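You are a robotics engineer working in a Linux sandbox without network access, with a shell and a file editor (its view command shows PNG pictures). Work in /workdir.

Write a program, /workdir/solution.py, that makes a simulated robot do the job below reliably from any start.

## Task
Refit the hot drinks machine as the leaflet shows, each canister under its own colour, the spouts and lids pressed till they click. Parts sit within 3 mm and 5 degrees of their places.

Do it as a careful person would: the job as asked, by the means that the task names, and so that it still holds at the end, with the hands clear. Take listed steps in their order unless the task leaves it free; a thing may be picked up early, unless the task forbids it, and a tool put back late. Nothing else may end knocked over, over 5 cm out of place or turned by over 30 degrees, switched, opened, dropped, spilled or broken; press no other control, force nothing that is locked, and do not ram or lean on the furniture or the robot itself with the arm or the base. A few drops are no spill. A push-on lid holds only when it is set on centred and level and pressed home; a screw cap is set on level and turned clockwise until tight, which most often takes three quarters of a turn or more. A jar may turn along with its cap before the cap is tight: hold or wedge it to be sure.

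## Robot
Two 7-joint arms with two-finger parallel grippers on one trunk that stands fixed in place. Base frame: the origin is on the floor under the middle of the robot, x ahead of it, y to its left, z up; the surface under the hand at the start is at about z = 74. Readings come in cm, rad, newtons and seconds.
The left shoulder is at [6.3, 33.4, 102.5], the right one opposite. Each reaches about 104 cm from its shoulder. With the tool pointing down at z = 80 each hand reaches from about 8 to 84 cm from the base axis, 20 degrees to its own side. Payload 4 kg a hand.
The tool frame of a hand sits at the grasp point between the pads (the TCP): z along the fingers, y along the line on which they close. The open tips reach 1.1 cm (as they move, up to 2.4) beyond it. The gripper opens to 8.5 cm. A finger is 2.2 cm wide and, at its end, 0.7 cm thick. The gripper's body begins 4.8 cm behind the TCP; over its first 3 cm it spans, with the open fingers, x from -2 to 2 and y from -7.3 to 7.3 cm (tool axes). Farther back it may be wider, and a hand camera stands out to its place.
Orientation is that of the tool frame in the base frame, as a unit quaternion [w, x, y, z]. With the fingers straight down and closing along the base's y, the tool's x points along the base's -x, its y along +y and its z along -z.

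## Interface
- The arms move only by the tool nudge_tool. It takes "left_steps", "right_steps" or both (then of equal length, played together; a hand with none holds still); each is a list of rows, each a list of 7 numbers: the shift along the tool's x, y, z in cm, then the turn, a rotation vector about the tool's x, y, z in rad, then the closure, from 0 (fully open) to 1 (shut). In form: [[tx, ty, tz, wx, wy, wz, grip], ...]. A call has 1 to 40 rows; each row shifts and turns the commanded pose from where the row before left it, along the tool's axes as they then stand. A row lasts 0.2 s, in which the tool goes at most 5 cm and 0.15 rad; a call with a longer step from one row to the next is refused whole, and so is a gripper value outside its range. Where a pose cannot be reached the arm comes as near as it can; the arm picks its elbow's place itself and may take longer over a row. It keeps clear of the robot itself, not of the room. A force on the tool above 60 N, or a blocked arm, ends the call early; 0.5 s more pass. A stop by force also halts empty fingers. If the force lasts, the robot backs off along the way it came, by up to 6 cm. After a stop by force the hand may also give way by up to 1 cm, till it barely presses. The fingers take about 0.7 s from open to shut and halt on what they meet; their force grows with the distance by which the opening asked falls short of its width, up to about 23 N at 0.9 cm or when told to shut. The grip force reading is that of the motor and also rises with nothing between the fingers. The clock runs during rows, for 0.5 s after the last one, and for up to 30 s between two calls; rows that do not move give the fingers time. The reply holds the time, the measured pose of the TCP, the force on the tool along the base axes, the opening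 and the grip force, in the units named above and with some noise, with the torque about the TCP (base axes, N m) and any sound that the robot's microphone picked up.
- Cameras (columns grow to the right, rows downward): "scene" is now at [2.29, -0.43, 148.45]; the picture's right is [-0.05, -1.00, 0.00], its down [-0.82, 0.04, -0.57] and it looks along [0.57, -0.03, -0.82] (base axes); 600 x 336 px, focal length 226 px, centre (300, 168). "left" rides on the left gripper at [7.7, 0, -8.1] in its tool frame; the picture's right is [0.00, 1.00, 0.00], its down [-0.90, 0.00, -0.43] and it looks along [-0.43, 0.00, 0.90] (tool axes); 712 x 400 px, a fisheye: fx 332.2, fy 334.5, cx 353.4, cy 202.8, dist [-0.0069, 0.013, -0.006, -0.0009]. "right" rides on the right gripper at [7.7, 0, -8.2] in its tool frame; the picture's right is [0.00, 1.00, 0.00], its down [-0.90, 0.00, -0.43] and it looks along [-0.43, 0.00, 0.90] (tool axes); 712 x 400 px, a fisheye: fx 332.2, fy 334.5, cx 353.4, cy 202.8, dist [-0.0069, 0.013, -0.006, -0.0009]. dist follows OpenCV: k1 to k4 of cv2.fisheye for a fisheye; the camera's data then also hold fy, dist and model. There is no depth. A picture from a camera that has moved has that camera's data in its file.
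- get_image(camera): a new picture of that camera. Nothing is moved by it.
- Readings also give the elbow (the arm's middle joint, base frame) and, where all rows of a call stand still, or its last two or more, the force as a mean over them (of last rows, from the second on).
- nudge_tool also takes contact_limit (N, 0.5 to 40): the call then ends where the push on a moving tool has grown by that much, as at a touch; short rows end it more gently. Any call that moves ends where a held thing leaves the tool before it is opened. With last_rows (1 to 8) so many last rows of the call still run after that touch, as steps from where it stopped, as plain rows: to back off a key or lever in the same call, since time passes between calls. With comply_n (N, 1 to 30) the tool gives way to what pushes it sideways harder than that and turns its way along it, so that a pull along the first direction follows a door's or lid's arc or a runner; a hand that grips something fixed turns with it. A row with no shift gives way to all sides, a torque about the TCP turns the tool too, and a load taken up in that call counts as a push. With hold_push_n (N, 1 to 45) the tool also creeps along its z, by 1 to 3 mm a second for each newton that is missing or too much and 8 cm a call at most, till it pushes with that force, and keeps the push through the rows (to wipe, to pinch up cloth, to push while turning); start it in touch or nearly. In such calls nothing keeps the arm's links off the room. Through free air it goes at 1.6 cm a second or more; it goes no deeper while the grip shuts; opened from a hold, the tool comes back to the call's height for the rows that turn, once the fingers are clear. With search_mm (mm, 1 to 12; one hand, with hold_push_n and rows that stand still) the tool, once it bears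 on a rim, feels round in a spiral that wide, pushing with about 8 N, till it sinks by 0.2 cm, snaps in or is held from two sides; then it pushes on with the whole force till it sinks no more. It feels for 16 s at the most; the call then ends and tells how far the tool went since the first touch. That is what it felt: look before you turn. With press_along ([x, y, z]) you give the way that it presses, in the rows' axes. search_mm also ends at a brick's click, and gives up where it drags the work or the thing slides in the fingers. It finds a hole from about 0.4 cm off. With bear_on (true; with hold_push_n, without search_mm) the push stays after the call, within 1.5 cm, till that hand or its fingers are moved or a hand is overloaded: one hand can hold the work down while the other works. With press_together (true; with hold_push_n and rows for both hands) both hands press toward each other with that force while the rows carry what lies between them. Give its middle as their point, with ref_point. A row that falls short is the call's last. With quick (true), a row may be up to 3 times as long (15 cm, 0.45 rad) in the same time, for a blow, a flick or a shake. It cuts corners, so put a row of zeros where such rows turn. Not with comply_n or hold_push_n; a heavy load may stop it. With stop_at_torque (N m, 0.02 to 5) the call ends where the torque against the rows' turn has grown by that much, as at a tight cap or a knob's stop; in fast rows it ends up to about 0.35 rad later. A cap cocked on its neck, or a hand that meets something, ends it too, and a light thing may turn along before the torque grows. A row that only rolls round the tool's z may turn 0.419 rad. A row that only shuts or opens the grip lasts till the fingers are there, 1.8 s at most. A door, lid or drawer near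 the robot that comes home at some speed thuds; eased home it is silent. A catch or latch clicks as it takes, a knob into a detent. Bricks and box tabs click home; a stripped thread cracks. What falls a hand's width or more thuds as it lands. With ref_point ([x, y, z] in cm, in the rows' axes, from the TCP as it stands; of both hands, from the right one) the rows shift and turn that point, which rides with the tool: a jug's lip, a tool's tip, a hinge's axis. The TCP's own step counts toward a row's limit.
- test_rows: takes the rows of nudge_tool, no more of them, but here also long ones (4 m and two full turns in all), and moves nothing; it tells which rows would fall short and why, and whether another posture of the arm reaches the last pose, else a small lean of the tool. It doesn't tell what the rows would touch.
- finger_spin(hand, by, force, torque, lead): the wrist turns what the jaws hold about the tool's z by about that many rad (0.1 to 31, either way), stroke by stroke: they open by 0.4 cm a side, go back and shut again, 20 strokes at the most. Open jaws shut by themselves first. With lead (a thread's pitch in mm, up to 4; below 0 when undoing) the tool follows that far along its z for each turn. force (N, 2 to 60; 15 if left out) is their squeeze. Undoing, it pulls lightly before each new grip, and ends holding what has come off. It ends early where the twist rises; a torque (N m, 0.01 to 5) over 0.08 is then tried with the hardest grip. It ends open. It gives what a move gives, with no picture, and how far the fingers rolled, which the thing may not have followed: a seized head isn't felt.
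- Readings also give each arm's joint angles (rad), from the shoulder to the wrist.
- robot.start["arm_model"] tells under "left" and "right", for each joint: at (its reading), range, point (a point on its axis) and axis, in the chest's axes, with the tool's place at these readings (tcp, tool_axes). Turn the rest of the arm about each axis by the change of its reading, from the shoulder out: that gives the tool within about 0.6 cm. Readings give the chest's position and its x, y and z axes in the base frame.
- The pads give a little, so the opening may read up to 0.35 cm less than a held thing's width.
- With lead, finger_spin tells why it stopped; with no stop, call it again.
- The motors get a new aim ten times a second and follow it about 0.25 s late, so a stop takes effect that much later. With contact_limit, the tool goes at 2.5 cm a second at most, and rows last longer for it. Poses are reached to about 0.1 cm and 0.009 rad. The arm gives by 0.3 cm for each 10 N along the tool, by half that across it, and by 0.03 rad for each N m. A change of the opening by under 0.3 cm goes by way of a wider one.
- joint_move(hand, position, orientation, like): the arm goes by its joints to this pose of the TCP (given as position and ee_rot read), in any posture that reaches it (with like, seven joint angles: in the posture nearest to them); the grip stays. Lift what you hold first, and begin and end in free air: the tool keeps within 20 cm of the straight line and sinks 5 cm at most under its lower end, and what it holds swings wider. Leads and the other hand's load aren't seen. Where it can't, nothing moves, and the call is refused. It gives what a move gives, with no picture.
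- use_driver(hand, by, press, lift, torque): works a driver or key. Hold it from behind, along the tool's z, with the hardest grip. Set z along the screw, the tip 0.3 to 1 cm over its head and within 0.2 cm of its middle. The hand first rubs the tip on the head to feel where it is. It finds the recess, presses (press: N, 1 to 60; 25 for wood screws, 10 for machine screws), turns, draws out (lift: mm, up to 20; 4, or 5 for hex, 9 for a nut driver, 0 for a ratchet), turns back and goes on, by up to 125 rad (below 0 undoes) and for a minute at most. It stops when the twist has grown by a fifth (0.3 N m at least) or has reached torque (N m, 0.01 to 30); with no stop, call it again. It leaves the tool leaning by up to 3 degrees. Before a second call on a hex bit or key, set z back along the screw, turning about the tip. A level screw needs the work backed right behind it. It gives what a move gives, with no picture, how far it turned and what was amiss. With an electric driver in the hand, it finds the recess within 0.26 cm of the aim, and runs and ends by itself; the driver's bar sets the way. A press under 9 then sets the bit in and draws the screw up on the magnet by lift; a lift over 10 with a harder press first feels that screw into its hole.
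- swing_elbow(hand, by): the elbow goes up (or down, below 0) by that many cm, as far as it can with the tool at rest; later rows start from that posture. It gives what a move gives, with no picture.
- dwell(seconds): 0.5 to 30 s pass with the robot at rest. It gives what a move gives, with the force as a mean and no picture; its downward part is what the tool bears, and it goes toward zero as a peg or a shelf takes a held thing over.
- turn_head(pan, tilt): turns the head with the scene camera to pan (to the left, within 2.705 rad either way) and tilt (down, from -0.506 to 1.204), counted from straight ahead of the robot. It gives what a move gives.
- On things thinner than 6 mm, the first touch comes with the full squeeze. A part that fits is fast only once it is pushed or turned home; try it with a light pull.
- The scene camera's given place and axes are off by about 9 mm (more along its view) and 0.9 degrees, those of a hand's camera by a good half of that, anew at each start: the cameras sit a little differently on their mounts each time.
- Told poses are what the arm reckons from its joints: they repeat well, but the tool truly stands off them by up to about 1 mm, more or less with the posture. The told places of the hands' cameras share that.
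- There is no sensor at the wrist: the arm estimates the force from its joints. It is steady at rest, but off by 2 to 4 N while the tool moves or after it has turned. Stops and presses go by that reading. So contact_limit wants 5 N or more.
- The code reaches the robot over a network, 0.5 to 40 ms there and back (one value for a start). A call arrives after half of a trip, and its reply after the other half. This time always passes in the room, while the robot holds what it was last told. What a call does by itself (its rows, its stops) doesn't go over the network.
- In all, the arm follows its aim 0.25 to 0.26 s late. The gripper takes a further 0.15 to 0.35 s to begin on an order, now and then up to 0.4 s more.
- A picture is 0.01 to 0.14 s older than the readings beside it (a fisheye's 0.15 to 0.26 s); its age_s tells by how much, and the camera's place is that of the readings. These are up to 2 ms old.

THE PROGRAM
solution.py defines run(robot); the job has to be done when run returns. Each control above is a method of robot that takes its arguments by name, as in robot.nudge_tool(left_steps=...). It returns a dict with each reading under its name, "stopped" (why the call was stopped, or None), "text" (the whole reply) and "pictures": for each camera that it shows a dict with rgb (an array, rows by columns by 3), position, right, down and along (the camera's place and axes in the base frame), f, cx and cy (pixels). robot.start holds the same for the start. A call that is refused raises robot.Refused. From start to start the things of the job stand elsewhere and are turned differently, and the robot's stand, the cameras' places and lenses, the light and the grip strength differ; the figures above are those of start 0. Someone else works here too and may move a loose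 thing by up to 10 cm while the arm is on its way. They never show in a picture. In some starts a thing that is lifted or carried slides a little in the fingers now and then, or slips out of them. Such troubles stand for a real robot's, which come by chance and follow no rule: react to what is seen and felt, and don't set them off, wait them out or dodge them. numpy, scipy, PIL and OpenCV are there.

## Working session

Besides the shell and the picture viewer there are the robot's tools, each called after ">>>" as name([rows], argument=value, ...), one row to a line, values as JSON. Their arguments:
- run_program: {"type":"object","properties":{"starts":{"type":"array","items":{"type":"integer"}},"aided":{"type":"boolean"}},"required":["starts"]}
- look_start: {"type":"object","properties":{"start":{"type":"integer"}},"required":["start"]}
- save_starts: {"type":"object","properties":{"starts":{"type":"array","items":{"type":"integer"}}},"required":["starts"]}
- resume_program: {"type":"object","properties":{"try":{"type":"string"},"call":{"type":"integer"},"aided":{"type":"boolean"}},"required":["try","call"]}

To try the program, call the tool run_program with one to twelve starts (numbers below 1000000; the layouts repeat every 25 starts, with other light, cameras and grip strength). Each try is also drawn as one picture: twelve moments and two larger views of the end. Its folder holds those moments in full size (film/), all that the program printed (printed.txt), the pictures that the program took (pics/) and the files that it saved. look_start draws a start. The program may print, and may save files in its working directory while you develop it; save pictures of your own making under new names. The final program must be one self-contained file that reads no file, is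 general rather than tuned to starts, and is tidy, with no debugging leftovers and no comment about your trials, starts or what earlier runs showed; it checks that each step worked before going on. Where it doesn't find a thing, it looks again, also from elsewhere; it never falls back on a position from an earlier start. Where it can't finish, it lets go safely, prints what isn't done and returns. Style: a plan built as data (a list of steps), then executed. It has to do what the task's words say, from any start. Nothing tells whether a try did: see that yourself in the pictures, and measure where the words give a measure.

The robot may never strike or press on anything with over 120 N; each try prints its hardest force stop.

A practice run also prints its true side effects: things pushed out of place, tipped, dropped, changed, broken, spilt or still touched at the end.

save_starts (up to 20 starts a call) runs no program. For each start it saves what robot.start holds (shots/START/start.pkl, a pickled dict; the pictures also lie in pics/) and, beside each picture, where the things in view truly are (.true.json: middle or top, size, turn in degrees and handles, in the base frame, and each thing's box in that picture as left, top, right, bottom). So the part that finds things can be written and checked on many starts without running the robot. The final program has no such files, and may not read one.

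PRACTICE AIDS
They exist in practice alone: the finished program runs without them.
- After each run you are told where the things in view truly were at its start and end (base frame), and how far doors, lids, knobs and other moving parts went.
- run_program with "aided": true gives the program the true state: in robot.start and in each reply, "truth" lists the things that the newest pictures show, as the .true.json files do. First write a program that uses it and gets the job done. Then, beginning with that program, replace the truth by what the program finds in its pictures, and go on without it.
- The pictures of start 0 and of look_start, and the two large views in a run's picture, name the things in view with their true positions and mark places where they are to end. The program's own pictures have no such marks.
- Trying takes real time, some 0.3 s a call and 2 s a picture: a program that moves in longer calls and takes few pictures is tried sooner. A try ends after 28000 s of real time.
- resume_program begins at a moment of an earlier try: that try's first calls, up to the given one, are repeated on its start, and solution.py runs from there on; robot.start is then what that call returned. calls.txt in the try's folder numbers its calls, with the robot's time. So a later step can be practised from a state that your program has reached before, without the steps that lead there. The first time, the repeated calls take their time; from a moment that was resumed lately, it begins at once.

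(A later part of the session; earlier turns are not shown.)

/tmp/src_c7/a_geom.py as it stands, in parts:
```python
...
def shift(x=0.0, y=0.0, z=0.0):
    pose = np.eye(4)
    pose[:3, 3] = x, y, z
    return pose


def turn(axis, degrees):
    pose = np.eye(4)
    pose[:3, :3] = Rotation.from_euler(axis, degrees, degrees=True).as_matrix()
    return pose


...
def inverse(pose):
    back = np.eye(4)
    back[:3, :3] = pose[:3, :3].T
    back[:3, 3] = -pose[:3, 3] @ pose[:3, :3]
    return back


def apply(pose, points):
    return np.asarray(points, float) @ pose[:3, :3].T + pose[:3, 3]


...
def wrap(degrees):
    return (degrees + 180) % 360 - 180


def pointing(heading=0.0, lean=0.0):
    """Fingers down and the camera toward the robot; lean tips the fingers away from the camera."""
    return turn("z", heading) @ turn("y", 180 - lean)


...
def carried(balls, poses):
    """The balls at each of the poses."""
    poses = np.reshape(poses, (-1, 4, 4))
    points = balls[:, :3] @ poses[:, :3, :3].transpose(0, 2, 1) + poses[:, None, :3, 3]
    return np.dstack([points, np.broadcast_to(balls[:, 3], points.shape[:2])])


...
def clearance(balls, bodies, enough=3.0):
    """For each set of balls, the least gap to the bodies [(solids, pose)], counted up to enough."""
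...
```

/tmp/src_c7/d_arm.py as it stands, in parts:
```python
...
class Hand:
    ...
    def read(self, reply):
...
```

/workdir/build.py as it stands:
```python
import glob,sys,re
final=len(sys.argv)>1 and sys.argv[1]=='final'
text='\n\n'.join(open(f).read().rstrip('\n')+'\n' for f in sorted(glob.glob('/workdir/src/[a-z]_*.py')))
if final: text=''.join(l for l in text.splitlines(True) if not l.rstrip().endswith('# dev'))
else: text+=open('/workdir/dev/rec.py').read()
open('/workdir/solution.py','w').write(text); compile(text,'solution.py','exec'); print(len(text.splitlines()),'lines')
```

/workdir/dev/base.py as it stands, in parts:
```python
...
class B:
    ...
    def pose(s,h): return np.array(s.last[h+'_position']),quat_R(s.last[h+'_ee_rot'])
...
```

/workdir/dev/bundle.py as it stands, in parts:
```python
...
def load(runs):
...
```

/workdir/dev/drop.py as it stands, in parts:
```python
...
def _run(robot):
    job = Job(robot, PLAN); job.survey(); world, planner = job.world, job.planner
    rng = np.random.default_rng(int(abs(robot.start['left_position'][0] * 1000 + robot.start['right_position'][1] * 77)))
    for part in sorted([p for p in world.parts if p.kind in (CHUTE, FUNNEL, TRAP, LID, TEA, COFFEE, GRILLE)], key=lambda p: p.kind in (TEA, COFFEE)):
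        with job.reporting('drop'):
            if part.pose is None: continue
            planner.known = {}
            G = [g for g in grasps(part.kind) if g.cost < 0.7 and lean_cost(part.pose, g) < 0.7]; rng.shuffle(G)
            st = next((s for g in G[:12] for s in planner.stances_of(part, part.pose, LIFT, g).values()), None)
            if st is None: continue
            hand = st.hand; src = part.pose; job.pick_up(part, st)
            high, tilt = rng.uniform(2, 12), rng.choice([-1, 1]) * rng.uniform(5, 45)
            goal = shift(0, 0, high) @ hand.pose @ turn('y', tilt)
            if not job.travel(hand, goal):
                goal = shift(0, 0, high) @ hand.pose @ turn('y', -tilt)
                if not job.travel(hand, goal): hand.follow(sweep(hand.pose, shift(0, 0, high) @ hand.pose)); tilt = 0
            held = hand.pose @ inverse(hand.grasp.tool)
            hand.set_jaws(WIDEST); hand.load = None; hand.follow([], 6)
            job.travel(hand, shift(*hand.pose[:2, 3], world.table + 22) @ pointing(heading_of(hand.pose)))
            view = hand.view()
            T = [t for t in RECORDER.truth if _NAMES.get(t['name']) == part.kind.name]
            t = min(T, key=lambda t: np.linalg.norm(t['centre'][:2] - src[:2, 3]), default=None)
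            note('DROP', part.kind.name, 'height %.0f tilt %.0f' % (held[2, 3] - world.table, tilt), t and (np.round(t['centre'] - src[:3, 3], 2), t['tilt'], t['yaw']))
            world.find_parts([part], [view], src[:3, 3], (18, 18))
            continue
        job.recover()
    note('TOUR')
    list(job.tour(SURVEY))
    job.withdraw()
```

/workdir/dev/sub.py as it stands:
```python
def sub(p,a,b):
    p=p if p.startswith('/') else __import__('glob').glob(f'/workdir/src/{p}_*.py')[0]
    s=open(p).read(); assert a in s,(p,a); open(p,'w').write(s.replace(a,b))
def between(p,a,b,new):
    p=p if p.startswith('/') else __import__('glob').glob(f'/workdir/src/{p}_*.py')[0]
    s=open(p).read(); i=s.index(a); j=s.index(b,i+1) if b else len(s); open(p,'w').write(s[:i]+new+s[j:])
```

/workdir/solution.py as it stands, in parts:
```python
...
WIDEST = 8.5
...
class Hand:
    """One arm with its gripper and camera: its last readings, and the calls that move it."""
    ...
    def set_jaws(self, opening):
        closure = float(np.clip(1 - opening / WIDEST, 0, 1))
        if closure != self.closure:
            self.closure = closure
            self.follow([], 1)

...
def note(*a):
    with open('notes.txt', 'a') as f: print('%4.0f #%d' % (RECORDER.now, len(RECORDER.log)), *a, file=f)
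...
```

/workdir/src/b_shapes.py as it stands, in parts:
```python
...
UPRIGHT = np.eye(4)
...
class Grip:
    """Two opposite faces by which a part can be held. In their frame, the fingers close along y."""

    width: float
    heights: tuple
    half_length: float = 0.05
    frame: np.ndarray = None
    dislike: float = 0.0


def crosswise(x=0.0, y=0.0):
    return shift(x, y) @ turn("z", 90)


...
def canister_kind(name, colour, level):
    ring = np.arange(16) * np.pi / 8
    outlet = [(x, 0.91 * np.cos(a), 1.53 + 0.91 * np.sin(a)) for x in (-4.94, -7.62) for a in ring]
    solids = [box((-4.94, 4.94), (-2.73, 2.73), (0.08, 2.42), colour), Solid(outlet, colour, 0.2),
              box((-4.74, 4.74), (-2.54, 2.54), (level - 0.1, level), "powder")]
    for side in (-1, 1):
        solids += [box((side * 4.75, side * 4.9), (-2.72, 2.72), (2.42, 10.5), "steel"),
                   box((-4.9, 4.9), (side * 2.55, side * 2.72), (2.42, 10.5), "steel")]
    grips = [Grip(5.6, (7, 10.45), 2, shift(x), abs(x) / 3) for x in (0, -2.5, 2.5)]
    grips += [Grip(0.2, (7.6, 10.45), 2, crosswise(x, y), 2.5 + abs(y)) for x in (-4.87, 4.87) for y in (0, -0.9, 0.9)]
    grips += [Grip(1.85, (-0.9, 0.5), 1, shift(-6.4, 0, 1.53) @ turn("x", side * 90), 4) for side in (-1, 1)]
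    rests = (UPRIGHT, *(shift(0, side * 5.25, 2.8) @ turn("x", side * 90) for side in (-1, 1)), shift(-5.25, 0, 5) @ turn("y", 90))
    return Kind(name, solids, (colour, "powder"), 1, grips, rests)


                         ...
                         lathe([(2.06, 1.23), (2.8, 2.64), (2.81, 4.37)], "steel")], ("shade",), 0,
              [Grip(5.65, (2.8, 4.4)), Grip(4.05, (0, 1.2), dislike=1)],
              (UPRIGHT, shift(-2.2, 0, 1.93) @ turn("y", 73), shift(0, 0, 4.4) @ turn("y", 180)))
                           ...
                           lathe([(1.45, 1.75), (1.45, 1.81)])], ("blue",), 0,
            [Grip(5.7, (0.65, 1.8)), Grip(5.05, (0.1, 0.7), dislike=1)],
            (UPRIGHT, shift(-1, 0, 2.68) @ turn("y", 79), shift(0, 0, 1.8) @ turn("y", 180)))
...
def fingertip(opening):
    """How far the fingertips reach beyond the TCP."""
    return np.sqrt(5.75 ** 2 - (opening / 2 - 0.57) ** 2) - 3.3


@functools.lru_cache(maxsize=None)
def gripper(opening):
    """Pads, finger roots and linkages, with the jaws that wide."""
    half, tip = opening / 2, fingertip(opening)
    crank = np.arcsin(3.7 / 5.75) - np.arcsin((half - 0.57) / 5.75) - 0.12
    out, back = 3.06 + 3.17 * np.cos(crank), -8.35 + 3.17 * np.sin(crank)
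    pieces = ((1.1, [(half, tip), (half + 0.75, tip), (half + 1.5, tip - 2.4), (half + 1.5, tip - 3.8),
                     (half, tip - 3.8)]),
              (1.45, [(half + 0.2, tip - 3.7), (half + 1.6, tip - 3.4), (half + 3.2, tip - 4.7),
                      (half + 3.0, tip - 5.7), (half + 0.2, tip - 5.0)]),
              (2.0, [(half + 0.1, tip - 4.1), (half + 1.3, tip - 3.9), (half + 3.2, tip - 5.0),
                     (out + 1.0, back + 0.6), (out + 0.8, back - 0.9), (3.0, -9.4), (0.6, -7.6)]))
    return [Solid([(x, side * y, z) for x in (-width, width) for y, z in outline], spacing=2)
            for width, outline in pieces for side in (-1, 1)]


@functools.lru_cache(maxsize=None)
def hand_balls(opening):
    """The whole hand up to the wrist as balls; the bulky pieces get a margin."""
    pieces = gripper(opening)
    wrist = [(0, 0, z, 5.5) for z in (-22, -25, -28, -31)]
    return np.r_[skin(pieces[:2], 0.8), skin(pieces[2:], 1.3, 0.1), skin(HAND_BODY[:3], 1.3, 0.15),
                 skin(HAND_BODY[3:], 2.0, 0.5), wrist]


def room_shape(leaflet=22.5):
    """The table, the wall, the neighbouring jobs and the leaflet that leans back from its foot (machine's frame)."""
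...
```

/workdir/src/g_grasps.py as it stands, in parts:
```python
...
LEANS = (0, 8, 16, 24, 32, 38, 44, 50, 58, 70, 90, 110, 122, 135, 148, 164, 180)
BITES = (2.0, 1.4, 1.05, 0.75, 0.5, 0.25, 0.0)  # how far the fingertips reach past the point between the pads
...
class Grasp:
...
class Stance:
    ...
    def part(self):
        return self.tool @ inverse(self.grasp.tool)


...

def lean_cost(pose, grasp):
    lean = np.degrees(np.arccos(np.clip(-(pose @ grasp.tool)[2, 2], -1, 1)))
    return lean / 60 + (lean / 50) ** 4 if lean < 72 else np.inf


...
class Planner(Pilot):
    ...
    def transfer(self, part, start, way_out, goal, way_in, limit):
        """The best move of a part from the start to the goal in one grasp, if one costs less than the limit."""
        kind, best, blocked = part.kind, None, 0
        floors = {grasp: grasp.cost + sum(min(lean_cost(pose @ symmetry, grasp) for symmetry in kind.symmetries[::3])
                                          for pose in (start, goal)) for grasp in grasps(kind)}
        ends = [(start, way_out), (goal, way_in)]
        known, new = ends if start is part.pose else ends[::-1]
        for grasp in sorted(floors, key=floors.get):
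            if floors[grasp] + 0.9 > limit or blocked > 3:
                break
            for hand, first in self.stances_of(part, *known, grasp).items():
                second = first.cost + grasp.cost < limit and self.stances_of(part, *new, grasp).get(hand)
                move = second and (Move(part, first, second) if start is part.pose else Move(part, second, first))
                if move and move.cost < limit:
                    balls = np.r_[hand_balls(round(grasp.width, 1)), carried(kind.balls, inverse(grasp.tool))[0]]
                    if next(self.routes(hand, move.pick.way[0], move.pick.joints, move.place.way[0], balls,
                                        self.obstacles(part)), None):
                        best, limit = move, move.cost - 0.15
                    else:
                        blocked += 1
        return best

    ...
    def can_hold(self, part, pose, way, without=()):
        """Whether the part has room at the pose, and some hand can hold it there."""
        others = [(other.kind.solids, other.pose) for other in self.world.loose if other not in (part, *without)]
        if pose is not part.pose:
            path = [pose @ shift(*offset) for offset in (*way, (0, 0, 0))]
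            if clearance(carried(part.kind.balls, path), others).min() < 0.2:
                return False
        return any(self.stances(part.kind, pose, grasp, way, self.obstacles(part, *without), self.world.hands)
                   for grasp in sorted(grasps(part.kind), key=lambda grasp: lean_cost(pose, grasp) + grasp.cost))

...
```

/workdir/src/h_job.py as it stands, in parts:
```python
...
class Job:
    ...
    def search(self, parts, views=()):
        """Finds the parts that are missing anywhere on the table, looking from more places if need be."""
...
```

```bash
cd /workdir; cat > /tmp/e.py <<'EOF'
from sub import *
sub('b','''    dislike: float = 0.0
''','''    dislike: float = 0.0
    for_fallen: bool = False  # used only on a part that has fallen over
''')
sub('b','''    grips += [Grip(0.2, (7.6, 10.45), 2, crosswise(x, y), 2.5 + abs(y)) for x in (-4.87, 4.87) for y in (0, -0.9, 0.9)]
    grips += [Grip(1.85, (-0.9, 0.5), 1, shift(-6.4, 0, 1.53) @ turn("x", side * 90), 4) for side in (-1, 1)]
''','''    grips += [Grip(0.2, (7.6, 10.45), 2, crosswise(x, y), 2.5 + abs(y), y != 0)
              for x in (-4.87, 4.87) for y in (0, -0.9, 0.9)]
    grips += [Grip(1.85, (-0.9, 0.5), 1, shift(-6.4, 0, 1.53) @ turn("x", side * 90), 4, True) for side in (-1, 1)]
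''')
sub('b','Grip(4.05, (0, 1.2), dislike=1)','Grip(4.05, (0, 1.2), dislike=1, for_fallen=True)')
sub('b','Grip(5.05, (0.1, 0.7), dislike=1)','Grip(5.05, (0.1, 0.7), dislike=1, for_fallen=True)')
between('g','@functools.lru_cache(maxsize=None)\ndef grasps','def lean_cost','''@functools.lru_cache(maxsize=None)
def grasps_by(kind, grip):
    """All the ways to hold a part of that kind by that grip."""
    (low, high), frame, options = grip.heights, UPRIGHT if grip.frame is None else grip.frame, []
    face = np.array([(x, 0, z) for x in np.linspace(-1, 1, 21) * grip.half_length for z in np.arange(low, high, 0.05)])
    for lean, bite in itertools.product(sorted({wrap(way * lean) for lean in LEANS for way in (1, -1)}), BITES):
        level = high - 0.5 if abs(lean) <= 90 else low + 0.3
        tips = shift(0, 0, level) @ pointing(0, lean) @ shift(0, 0, bite)
        across, _, along = apply(inverse(tips), face).T
        covered = face[(abs(across) < 1.1) & (along < 0), 2]
        cover = np.ptp(covered) if len(covered) else 0
        cost = grip.dislike + 2 * max(0, 1.5 - cover) ** 2 + 0.2 * (BITES[0] - bite)
        for flip in ((0, 180) if kind.folds == 1 or frame[0, 3] else (0,)) if cover > 0.5 else ():
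            tool = frame @ turn("z", flip) @ tips @ shift(0, 0, -fingertip(grip.width))
            options.append(Grasp(tool, apply(frame, (0, 0, level)), grip.width, cost))
    gaps = clearance(carried(hand_balls(round(grip.width + 0.7, 1)), [grasp.tool for grasp in options]),
                     [(kind.solids, np.eye(4))])
    return [grasp for grasp, gap in zip(options, gaps) if gap > 0.16]


def grasps(kind, pose):
    """The ways to hold a part of that kind that lies so."""
    return [grasp for grip in kind.grips if pose[2, 2] < 0.9 or not grip.for_fallen for grasp in grasps_by(kind, grip)]


''')
sub('g','for grasp in grasps(kind)}','for grasp in grasps(kind, start)}')
sub('g','sorted(grasps(part.kind), key','sorted(grasps(part.kind, pose), key')
EOF
dev/py /tmp/e.py; sed -i 's/grasps(part.kind)/grasps(part.kind, part.pose)/' dev/drop.py; python3 build.py; time dev/py plantest.py 1 4 5 8
```

```text
1953 lines
1: ASIDE tea c l -79/16>-30/16 w0.2 g2.5 c3.7 55s; ASIDE coffe l 174/-24>-150/-24 w0.2 g2.5 c4.7 34s; [121s]
4: ASIDE tea c l 179/-24>-150/-24 w0.2 g2.6 c4.6 40s; [82s]
5: ASIDE tea c l 95/-44>-150/-44 w0.2 g3.1 c9.5 34s; [58s]
8: ASIDE spout r 18/0>59/0 w3.2 g0.1 c0.9 6s; ASIDE coffe l 180/-24>119/-24 w5.6 g0.0 c2.3 69s; [100s]
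real	3m42.175s
user	5m53.134s
sys	0m7.611s
```

>>> run_program(starts=[34,39,42,41], aided=true)

```text
start 34: the program ran to its end; ended at 986 s after 438 calls; force stops 0; side effects: none; picture: runs/017_start34/film.png
truly, at the start (base frame, cm): mixing funnel middle [54.7, -46.0, 76.2], turned 59.0 degrees; steam trap middle [54.9, -26.7, 74.9], turned 140.0 degrees; tea canister middle [65.7, 3.7, 79.2], turned -87.0 degrees; powder chute middle [68.7, 21.0, 76.2], turned -76.0 degrees; mixing funnel middle [65.7, -46.6, 76.2], turned -90.0 degrees; steam trap middle [56.6, -37.2, 74.9], turned -90.0 degrees; coffee canister middle [80.6, 13.5, 79.2], turned 92.0 degrees; powder chute middle [39.3, 14.4, 76.2], turned -29.0 degrees; drip tray middle [42.7, -33.8, 75.3], turned -83.0 degrees; drip grille middle [44.5, -9.0, 75.0], turned -97.0 degrees; whipper spout middle [74.1, -22.2, 76.3], turned -89.0 degrees; canister lid middle [52.4, 8.7, 75.2], turned 156.0 degrees; whipper spout middle [68.6, -30.4, 76.7], turned -124.0 degrees; canister lid middle [49.8, 20.8, 75.2], turned -102.0 degrees
truly, at the end (base frame, cm): mixing funnel middle [56.8, -5.6, 89.6], turned 44.0 degrees; steam trap middle [56.8, -14.3, 92.1], turned 120.0 degrees; tea canister middle [65.6, -5.7, 98.8], turned -90.0 degrees; powder chute middle [58.0, -5.6, 94.5], turned -89.0 degrees; mixing funnel middle [56.8, -14.3, 89.6], turned -104.0 degrees; steam trap middle [56.8, -5.6, 92.1], turned -57.0 degrees; coffee canister middle [65.6, -14.4, 98.8], turned -90.0 degrees; powder chute middle [58.0, -14.3, 94.5], turned -90.0 degrees; drip tray middle [54.7, -9.9, 76.5], turned -90.0 degrees; drip grille middle [54.8, -9.9, 78.1], turned -90.0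 degrees; canister lid middle [66.9, -14.4, 104.8], turned 89.0 degrees; canister lid middle [66.9, -5.7, 104.8], turned -90.0 degrees; peanut bar middle [46.5, -68.5, 74.8], turned 5.0 degrees; snack box left front ear middle [43.1, -86.5, 74.1], turned to -0.0 degrees (shut 90.0, open 0.0)
truly, parts that move: snack box left front ear turns from 90 (shut) to 0 (open) degrees: -0 at the start, -0 to -0 on the way, -0 at the end
steam trap: stopped in row 13 (right hand): the held thing left the tool; the commanded pose is now the measured one
real 1164 s, sim 986 s, calls 438 {'joint_move': 104, 'test_rows': 37, 'nudge_tool': 578, 'get_image': 143}

start 39: the program ran to its end; ended at 811 s after 375 calls; force stops 0; side effects: none; picture: runs/017_start39/film.png
truly, at the start (base frame, cm): mixing funnel middle [60.3, -20.8, 76.2], turned -85.0 degrees; steam trap middle [46.7, -37.9, 74.9], turned -28.0 degrees; tea canister middle [72.3, 17.8, 79.2], turned 105.0 degrees; powder chute middle [47.5, 12.7, 76.2], turned -96.0 degrees; mixing funnel middle [62.6, -33.1, 76.2], turned -76.0 degrees; steam trap middle [52.5, -25.4, 74.9], turned -87.0 degrees; coffee canister middle [67.6, 27.0, 79.2], turned -90.0 degrees; powder chute middle [40.7, 18.9, 76.2], turned -109.0 degrees; drip tray middle [42.8, -19.5, 75.3], turned -84.0 degrees; drip grille middle [44.6, -0.1, 75.0], turned -87.0 degrees; whipper spout middle [72.4, -31.8, 76.3], turned 41.0 degrees; canister lid middle [62.0, 34.8, 75.2], turned 88.0 degrees; whipper spout middle [72.9, -20.0, 76.7], turned 21.0 degrees; canister lid middle [53.0, 24.1, 75.2], turned 25.0 degrees
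truly, at the end (base frame, cm): mixing funnel middle [56.8, 4.4, 89.6], turned -70.0 degrees; steam trap middle [56.8, -4.4, 92.1], turned -43.0 degrees; tea canister middle [65.5, 4.4, 98.8], turned -90.0 degrees; powder chute middle [58.0, 4.5, 94.5], turned -90.0 degrees; mixing funnel middle [56.8, -4.3, 89.6], turned -118.0 degrees; steam trap middle [56.8, 4.5, 92.1], turned -76.0 degrees; coffee canister middle [65.6, -4.4, 98.8], turned -90.0 degrees; powder chute middle [57.9, -4.4, 94.5], turned -90.0 degrees; drip tray middle [54.7, 0.1, 76.5], turned 90.0 degrees; drip grille middle [54.8, 0.2, 78.1], turned -90.0 degrees; canister lid middle [66.9, 4.4, 104.8], turned -90.0 degrees; canister lid middle [66.9, -4.4, 104.8], turned 90.0 degrees; snack box left front ear middle [43.1, -76.5, 74.1], turned to -0.0 degrees (shut 90.0, open 0.0); peanut bar middle [46.5, -58.5, 74.8], turned 5.0 degrees; snack box left inner wall middle [53.0, -68.3, 74.1], turned to 0.0 degrees (shut 90.0, open 0.0); idli middle [56.2, 66.3, 75.5], turned -90.0 degrees
truly, parts that move: snack box left front ear turns from 90 (shut) to 0 (open) degrees: -0 at the start, -0 to -0 on the way, -0 at the end; snack box left inner wall turns from 90 (shut) to 0 (open) degrees: 0 at the start, 0 to 0 on the way, 0 at the end
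real 952 s, sim 811 s, calls 375 {'test_rows': 24, 'nudge_tool': 536, 'joint_move': 76, 'get_image': 127}

start 42: the program ran to its end; ended at 805 s after 377 calls; force stops 0; side effects: none; picture: runs/017_start42/film.png
truly, at the start (base frame, cm): mixing funnel middle [53.1, -2.8, 76.2], turned -155.0 degrees; steam trap middle [43.7, -11.6, 74.9], turned -88.0 degrees; tea canister middle [58.9, 23.6, 79.2], turned -91.0 degrees; powder chute middle [38.7, 32.4, 76.2], turned -34.0 degrees; mixing funnel middle [32.4, -13.8, 76.2], turned 178.0 degrees; steam trap middle [63.0, -26.5, 74.9], turned 149.0 degrees; coffee canister middle [75.2, 32.5, 79.2], turned 69.0 degrees; powder chute middle [48.1, 32.5, 76.2], turned -40.0 degrees; drip tray middle [39.8, -27.3, 75.3], turned -163.0 degrees; drip grille middle [31.8, 11.8, 75.0], turned -89.0 degrees; whipper spout middle [31.7, -0.5, 76.3], turned 50.0 degrees; canister lid middle [33.5, 24.1, 75.2], turned -89.0 degrees; whipper spout middle [63.1, -11.1, 75.6], turned -175.0 degrees; canister lid middle [60.6, 43.2, 75.2], turned 105.0 degrees; idli middle [46.2, 60.7, 75.5], turned -90.0 degrees; idli middle [54.0, 60.7, 75.5], turned -90.0 degrees
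truly, at the end (base frame, cm): steam trap middle [46.8, 14.5, 92.1], turned -88.0 degrees; tea canister middle [55.5, 14.4, 98.8], turned -90.0 degrees; powder chute middle [47.9, 5.5, 94.5], turned -90.0 degrees; mixing funnel middle [46.8, 14.4, 89.6], turned 178.0 degrees; steam trap middle [46.8, 5.6, 92.1], turned 119.0 degrees; coffee canister middle [55.7, 5.6, 98.8], turned -91.0 degrees; powder chute middle [47.9, 14.5, 94.5], turned -90.0 degrees; drip tray middle [44.7, 9.9, 76.5], turned -90.0 degrees; drip grille middle [44.8, 10.0, 78.1], turned -90.0 degrees; canister lid middle [57.0, 5.5, 104.8], turned 89.0 degrees; canister lid middle [56.9, 14.4, 104.8], turned -90.0 degrees; snack box left front ear middle [33.1, -66.5, 74.1], turned to -0.0 degrees (shut 90.0, open 0.0); snack box front wall middle [33.0, -80.0, 74.1], turned to 0.0 degrees (shut 90.0, open 0.0); snack box left outer wall middle [43.0, -65.8, 74.1], turned to 0.0 degrees (shut 90.0, open 0.0); idli middle [46.2, 68.5, 75.5], turned -90.0 degrees; snack box left wall top middle [43.0, -62.0, 74.1], turned to 0.0 degrees (shut 90.0, open 0.0)
truly, parts that move: snack box left front ear turns from 90 (shut) to 0 (open) degrees: -0 at the start, -0 to -0 on the way, -0 at the end; snack box front wall turns from 90 (shut) to 0 (open) degrees: 0 at the start, 0 to 0 on the way, 0 at the end; snack box left outer wall turns from 90 (shut) to 0 (open) degrees: 0 at the start, 0 to 0 on the way, 0 at the end; snack box left wall top turns from 90 (shut) to 0 (open) degrees: 0 at the start, 0 to 0 on the way, 0 at the end; snack box left inner wall turns from 90 (shut) to 0 (open) degrees: 0 at the start, 0 to 0 on the way, 0 at the end
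real 938 s, sim 805 s, calls 377 {'test_rows': 53, 'nudge_tool': 524, 'joint_move': 58, 'get_image': 134}

start 41: the program ran to its end; ended at 742 s after 357 calls; force stops 0; side effects: none; picture: runs/017_start41/film.png
truly, at the start (base frame, cm): mixing funnel middle [52.7, -23.8, 76.2], turned -72.0 degrees; steam trap middle [39.1, -23.3, 74.9], turned 1.0 degrees; tea canister middle [81.9, 10.0, 79.2], turned -68.0 degrees; powder chute middle [33.5, 15.6, 76.2], turned 170.0 degrees; mixing funnel middle [50.4, -44.1, 76.2], turned 114.0 degrees; steam trap middle [49.4, -33.0, 74.9], turned -96.0 degrees; coffee canister middle [60.1, 25.9, 79.2], turned 175.0 degrees; powder chute middle [38.5, 31.7, 76.2], turned -91.0 degrees; drip tray middle [39.0, -40.4, 75.3], turned -89.0 degrees; drip grille middle [39.1, -6.6, 75.0], turned 85.0 degrees; whipper spout middle [67.8, -40.3, 76.3], turned 79.0 degrees; canister lid middle [58.3, 13.1, 75.2], turned 89.0 degrees; whipper spout middle [58.3, -38.5, 76.3], turned -163.0 degrees; canister lid middle [42.4, 14.1, 75.2], turned 4.0 degrees
truly, at the end (base frame, cm): mixing funnel middle [51.8, -9.4, 89.6], turned -53.0 degrees; steam trap middle [51.7, -0.6, 92.1], turned 16.0 degrees; tea canister middle [60.6, -0.6, 98.8], turned -90.0 degrees; powder chute middle [52.9, -0.6, 94.5], turned -90.0 degrees; mixing funnel middle [51.8, -0.6, 89.6], turned 100.0 degrees; steam trap middle [51.8, -9.5, 92.1], turned -128.0 degrees; coffee canister middle [60.6, -9.5, 98.8], turned -90.0 degrees; powder chute middle [53.0, -9.4, 94.5], turned -90.0 degrees; drip tray middle [49.7, -4.9, 76.5], turned 90.0 degrees; drip grille middle [49.8, -4.9, 78.1], turned 90.0 degrees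; canister lid middle [62.0, -0.6, 104.8], turned 91.0 degrees; canister lid middle [61.9, -9.5, 104.8], turned 90.0 degrees; peanut bar middle [41.5, -63.5, 74.8], turned 5.0 degrees; snack box left front ear middle [38.1, -81.5, 74.1], turned to -0.0 degrees (shut 90.0, open 0.0); idli middle [51.2, 61.3, 75.5], turned -90.0 degrees; snack box left inner wall middle [48.0, -73.3, 74.1], turned to 0.0 degrees (shut 90.0, open 0.0)
truly, parts that move: snack box left front ear turns from 90 (shut) to 0 (open) degrees: -0 at the start, -0 to -0 on the way, -0 at the end; snack box left inner wall turns from 90 (shut) to 0 (open) degrees: 0 at the start, 0 to 0 on the way, 0 at the end
real 849 s, sim 742 s, calls 357 {'joint_move': 49, 'test_rows': 23, 'nudge_tool': 530, 'get_image': 128}
```

```bash
cd /workdir; dev/py verdict.py 017; grep -n -A25 "TROUBLE" runs/017_start34/notes.txt | head -60
```

```text
017_start34 seated 14 [] moves 18 felt 1 slid 1 real 1164 s, sim 986 s, calls 438 
       518 #234 TROUBLE stopped in row 13 (right hand): the held thing left the tool; the commanded pose is now the measured one
017_start39 seated 14 [] moves 15 felt 0 slid 1 real 952 s, sim 811 s, calls 375 
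017_start41 seated 14 [] moves 14 felt 1 slid 1 real 849 s, sim 742 s, calls 357 
017_start42 seated 14 [] moves 16 felt 1 slid 0 real 938 s, sim 805 s, calls 377 
195: 518 #234 TROUBLE stopped in row 13 (right hand): the held thing left the tool; the commanded pose is now the measured one
196- 524 #238 posture [ 0.517  0.499  0.634  1.201 -0.288  1.534 -1.503] [ 0.159  0.463  0.001  1.185 -0.003  1.497 -1.727]
197- 535 #241 travel right 37 [0.06 0.38] None
198- 535 #242 posture [-0.442  0.733 -1.058  1.499  0.648  1.286  2.456] [ 0.118  0.496 -0.039  1.524  0.015  1.118  2.984]
199- 542 #245 travel right 14 [0.01 0.  ] None
200- 549 #248 travel right 25 [0.07 0.2 ] None
201- 549 #249 found steam trap [ 55.08 -26.56  73.99] 0 1.0 0.9 4 0
202- 549 #249 move steam trap right True 1.2 45/0 -15/0 5.7 7.7 7.7
203- 553 #250 posture [ 0.724  0.696  1.073  1.51  -0.625  1.307 -1.161] [ 0.116  0.518  0.001  1.485 -0.002  1.137 -1.688]
204- 560 #253 travel right 10 [0.03 0.12] None
205- 560 #254 observe steam trap 0.76 54 [-0.04 -0.01  0.    0.    0.    0.  ] ERR -0.06 0.03 -0.01 yaw 0 tilt 0
206- 564 #256 close 0.87 54 [-0.01  0.01  0.    0.    0.    0.  ] ERR -0.07 0.04 -0.01 yaw 0 tilt 0
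207- 566 #257 grip right steam trap 5.72 [-1.   1.3 -0.4]
208- 566 #258 held 0.85 54 [-0.    0.07  0.    0.    0.    0.  ] ERR -0.01 -0.02 -0.01 yaw 0 tilt 0
209- 580 #262 travel right 47 [0.09 0.33] None
210- 580 #263 register 0.91 280 [ 0.037 -0.038 -0.022 -0.     0.     0.001]
211- 580 #263 load steam trap 54 firm 0.81 sag 0.27 0.15 loose 0.81 [ 0.   -0.01 -0.    0.   -0.    0.  ] ERR 0.07 0.00 -0.00 yaw 0 tilt 0
212- 580 #263 base funnel 0.92 68 [-0.  0.  0.] ERR 0.04 -0.05 -0.01 yaw 0 tilt 0
213- 583 #265 register 0.92 217 [ 0.028 -0.049 -0.012 -0.     0.     0.   ]
214- 583 #265 load steam trap 54 firm 0.83 sag 0.32 0.13 loose 0.82 [-0.    0.01 -0.   -0.   -0.   -0.  ] ERR 0.04 0.04 0.01 yaw 0 tilt 0
215- 583 #265 base funnel 0.87 49 [-0.02 -0.    0.  ] ERR 0.02 -0.05 -0.01 yaw 0 tilt 0
216- 583 #265 aim [-0.05  0.05 -0.02] [0.02 0.17]
217- 586 #266 touch [ 0.04  0.01 -0.  ] [-2.1  1.6  1. ] False
218- 590 #269 register 0.9 383 [ 0.044 -0.009 -0.003 -0.    -0.     0.001]
219- 590 #269 inspect steam trap 54 level 0.90 [0.06 0.07 0.   0.   0.   0.  ] free 0.91 [0.02 0.08 0.05 0.   0.02 0.  ] ERR 0.11 -0.04 -0.01 yaw 0 tilt 0
220- 590 #269 move tea canister left False 4.1 -86/7 -90/7 0.2 2.2 2.2
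```

```bash
cd /workdir; cat > dev/slips.py <<'EOF'
import glob,pickle,sys,numpy as np,re
for d in sorted(glob.glob('/workdir/runs/01[2-9]*')+glob.glob('/workdir/runs/0[2-9]*')):
    if '016' in d: continue
    try: N=open(d+'/notes.txt').read().split('\n')
    except: continue
    if not any('left the tool' in l for l in N): continue
    log=pickle.load(open(d+'/log.pkl','rb'))[1]
    for i,(n,k,r) in enumerate(log):
        if isinstance(r,dict) and 'left the tool' in str(r.get('stopped')):
            h='left' if 'left_steps' in k else 'right'
            prev=next(x[2] for x in log[:i][::-1] if isinstance(x[2],dict) and h+'_position' in x[2])
            g=[l for l in N if ' grip ' in l and int(re.search(r'#(\d+)',l).group(1))<=i+1][-1]
            print(d[-11:],i+1,g.split('grip')[1][:24],'from',prev[h+'_position'],'at',r[h+'_position'],len(k[h+'_steps']),r['stopped'][:18])
EOF
dev/py slips.py
```

```text
014_start25 131  right spout 3.16 [-0.7  from [66.78, -37.88, 79.31] at [66.76, -37.85, 82.82] 14 stopped in row 9 (
015_start34 82  left grille 1.0 [ 1.6 - from [43.69, -8.84, 77.22] at [43.68, -8.83, 83.26] 14 stopped in row 14 
015_start34 169  right spout 3.2 [0.4 0. from [40.13, -7.81, 82.75] at [45.24, -9.8, 96.96] 40 stopped in row 20 
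015_start37 330  left lid 1.39 [ 1.2  0. from [59.98, 26.18, 83.81] at [51.09, 21.13, 113.19] 27 stopped in row 14 
015_start39 237  left tea canister 5.6 [ from [73.47, 18.16, 90.0] at [50.84, 18.18, 96.47] 30 stopped in row 10 
015_start39 279  right tea canister 5.6  from [52.94, -26.15, 84.04] at [52.95, -26.1, 90.07] 14 stopped in row 14 
015_start42 148  right spout 3.17 [ 0.8  from [62.87, -9.5, 83.15] at [53.89, -13.97, 90.28] 21 stopped in row 17 
015_start42 286  left tea canister 5.6 [ from [42.92, -16.02, 89.93] at [44.3, -13.05, 98.55] 40 stopped in row 8 (
017_start34 234  right steam trap 5.76 [ from [54.95, -26.78, 82.71] at [55.34, -24.9, 99.78] 40 stopped in row 13 
```

```bash
cd /workdir; cat > dev/drop2.py <<'EOF'

# ---- practice harness: lets parts fall on their way
_follow, _seen, _rng = Hand.follow, set(), None
def _dropping(hand, poses, rest=2, **guards):
    global _rng
    if _rng is None: _rng = np.random.default_rng(int(abs(hand.robot.start['left_position'][0] * 1000 + hand.robot.start['right_position'][1] * 77)) + SEED)
    poses = list(poses)
    if hand.load and not guards and len(poses) > 8 and hand.load not in _seen:
        _seen.add(hand.load)
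        if _rng.random() < CHANCE.get(hand.load.kind.name, 0.4):
            k = int(_rng.uniform(0, 0.6) * len(poses))
            _follow(hand, poses[:k + 1], 0)
            held = hand.pose @ inverse(hand.grasp.tool)
            note('DROP', hand.load.kind.name, np.round(held[:3, 3], 1), 'up %.2f' % held[2, 2])
            hand.set_jaws(min(WIDEST, hand.grasp.width + 2)); _follow(hand, [], 3); hand.set_jaws(0)
            return 'the held thing left the tool'
    return _follow(hand, poses, rest, **guards)
Hand.follow = _dropping
SEED = 0
CHANCE = {'drip tray': 0.25, 'grille': 0.3, 'tea canister': 0.5, 'coffee canister': 0.5, 'spout': 0.25}
EOF
python3 build.py; cat dev/drop2.py >> solution.py
```

```text
1953 lines
```

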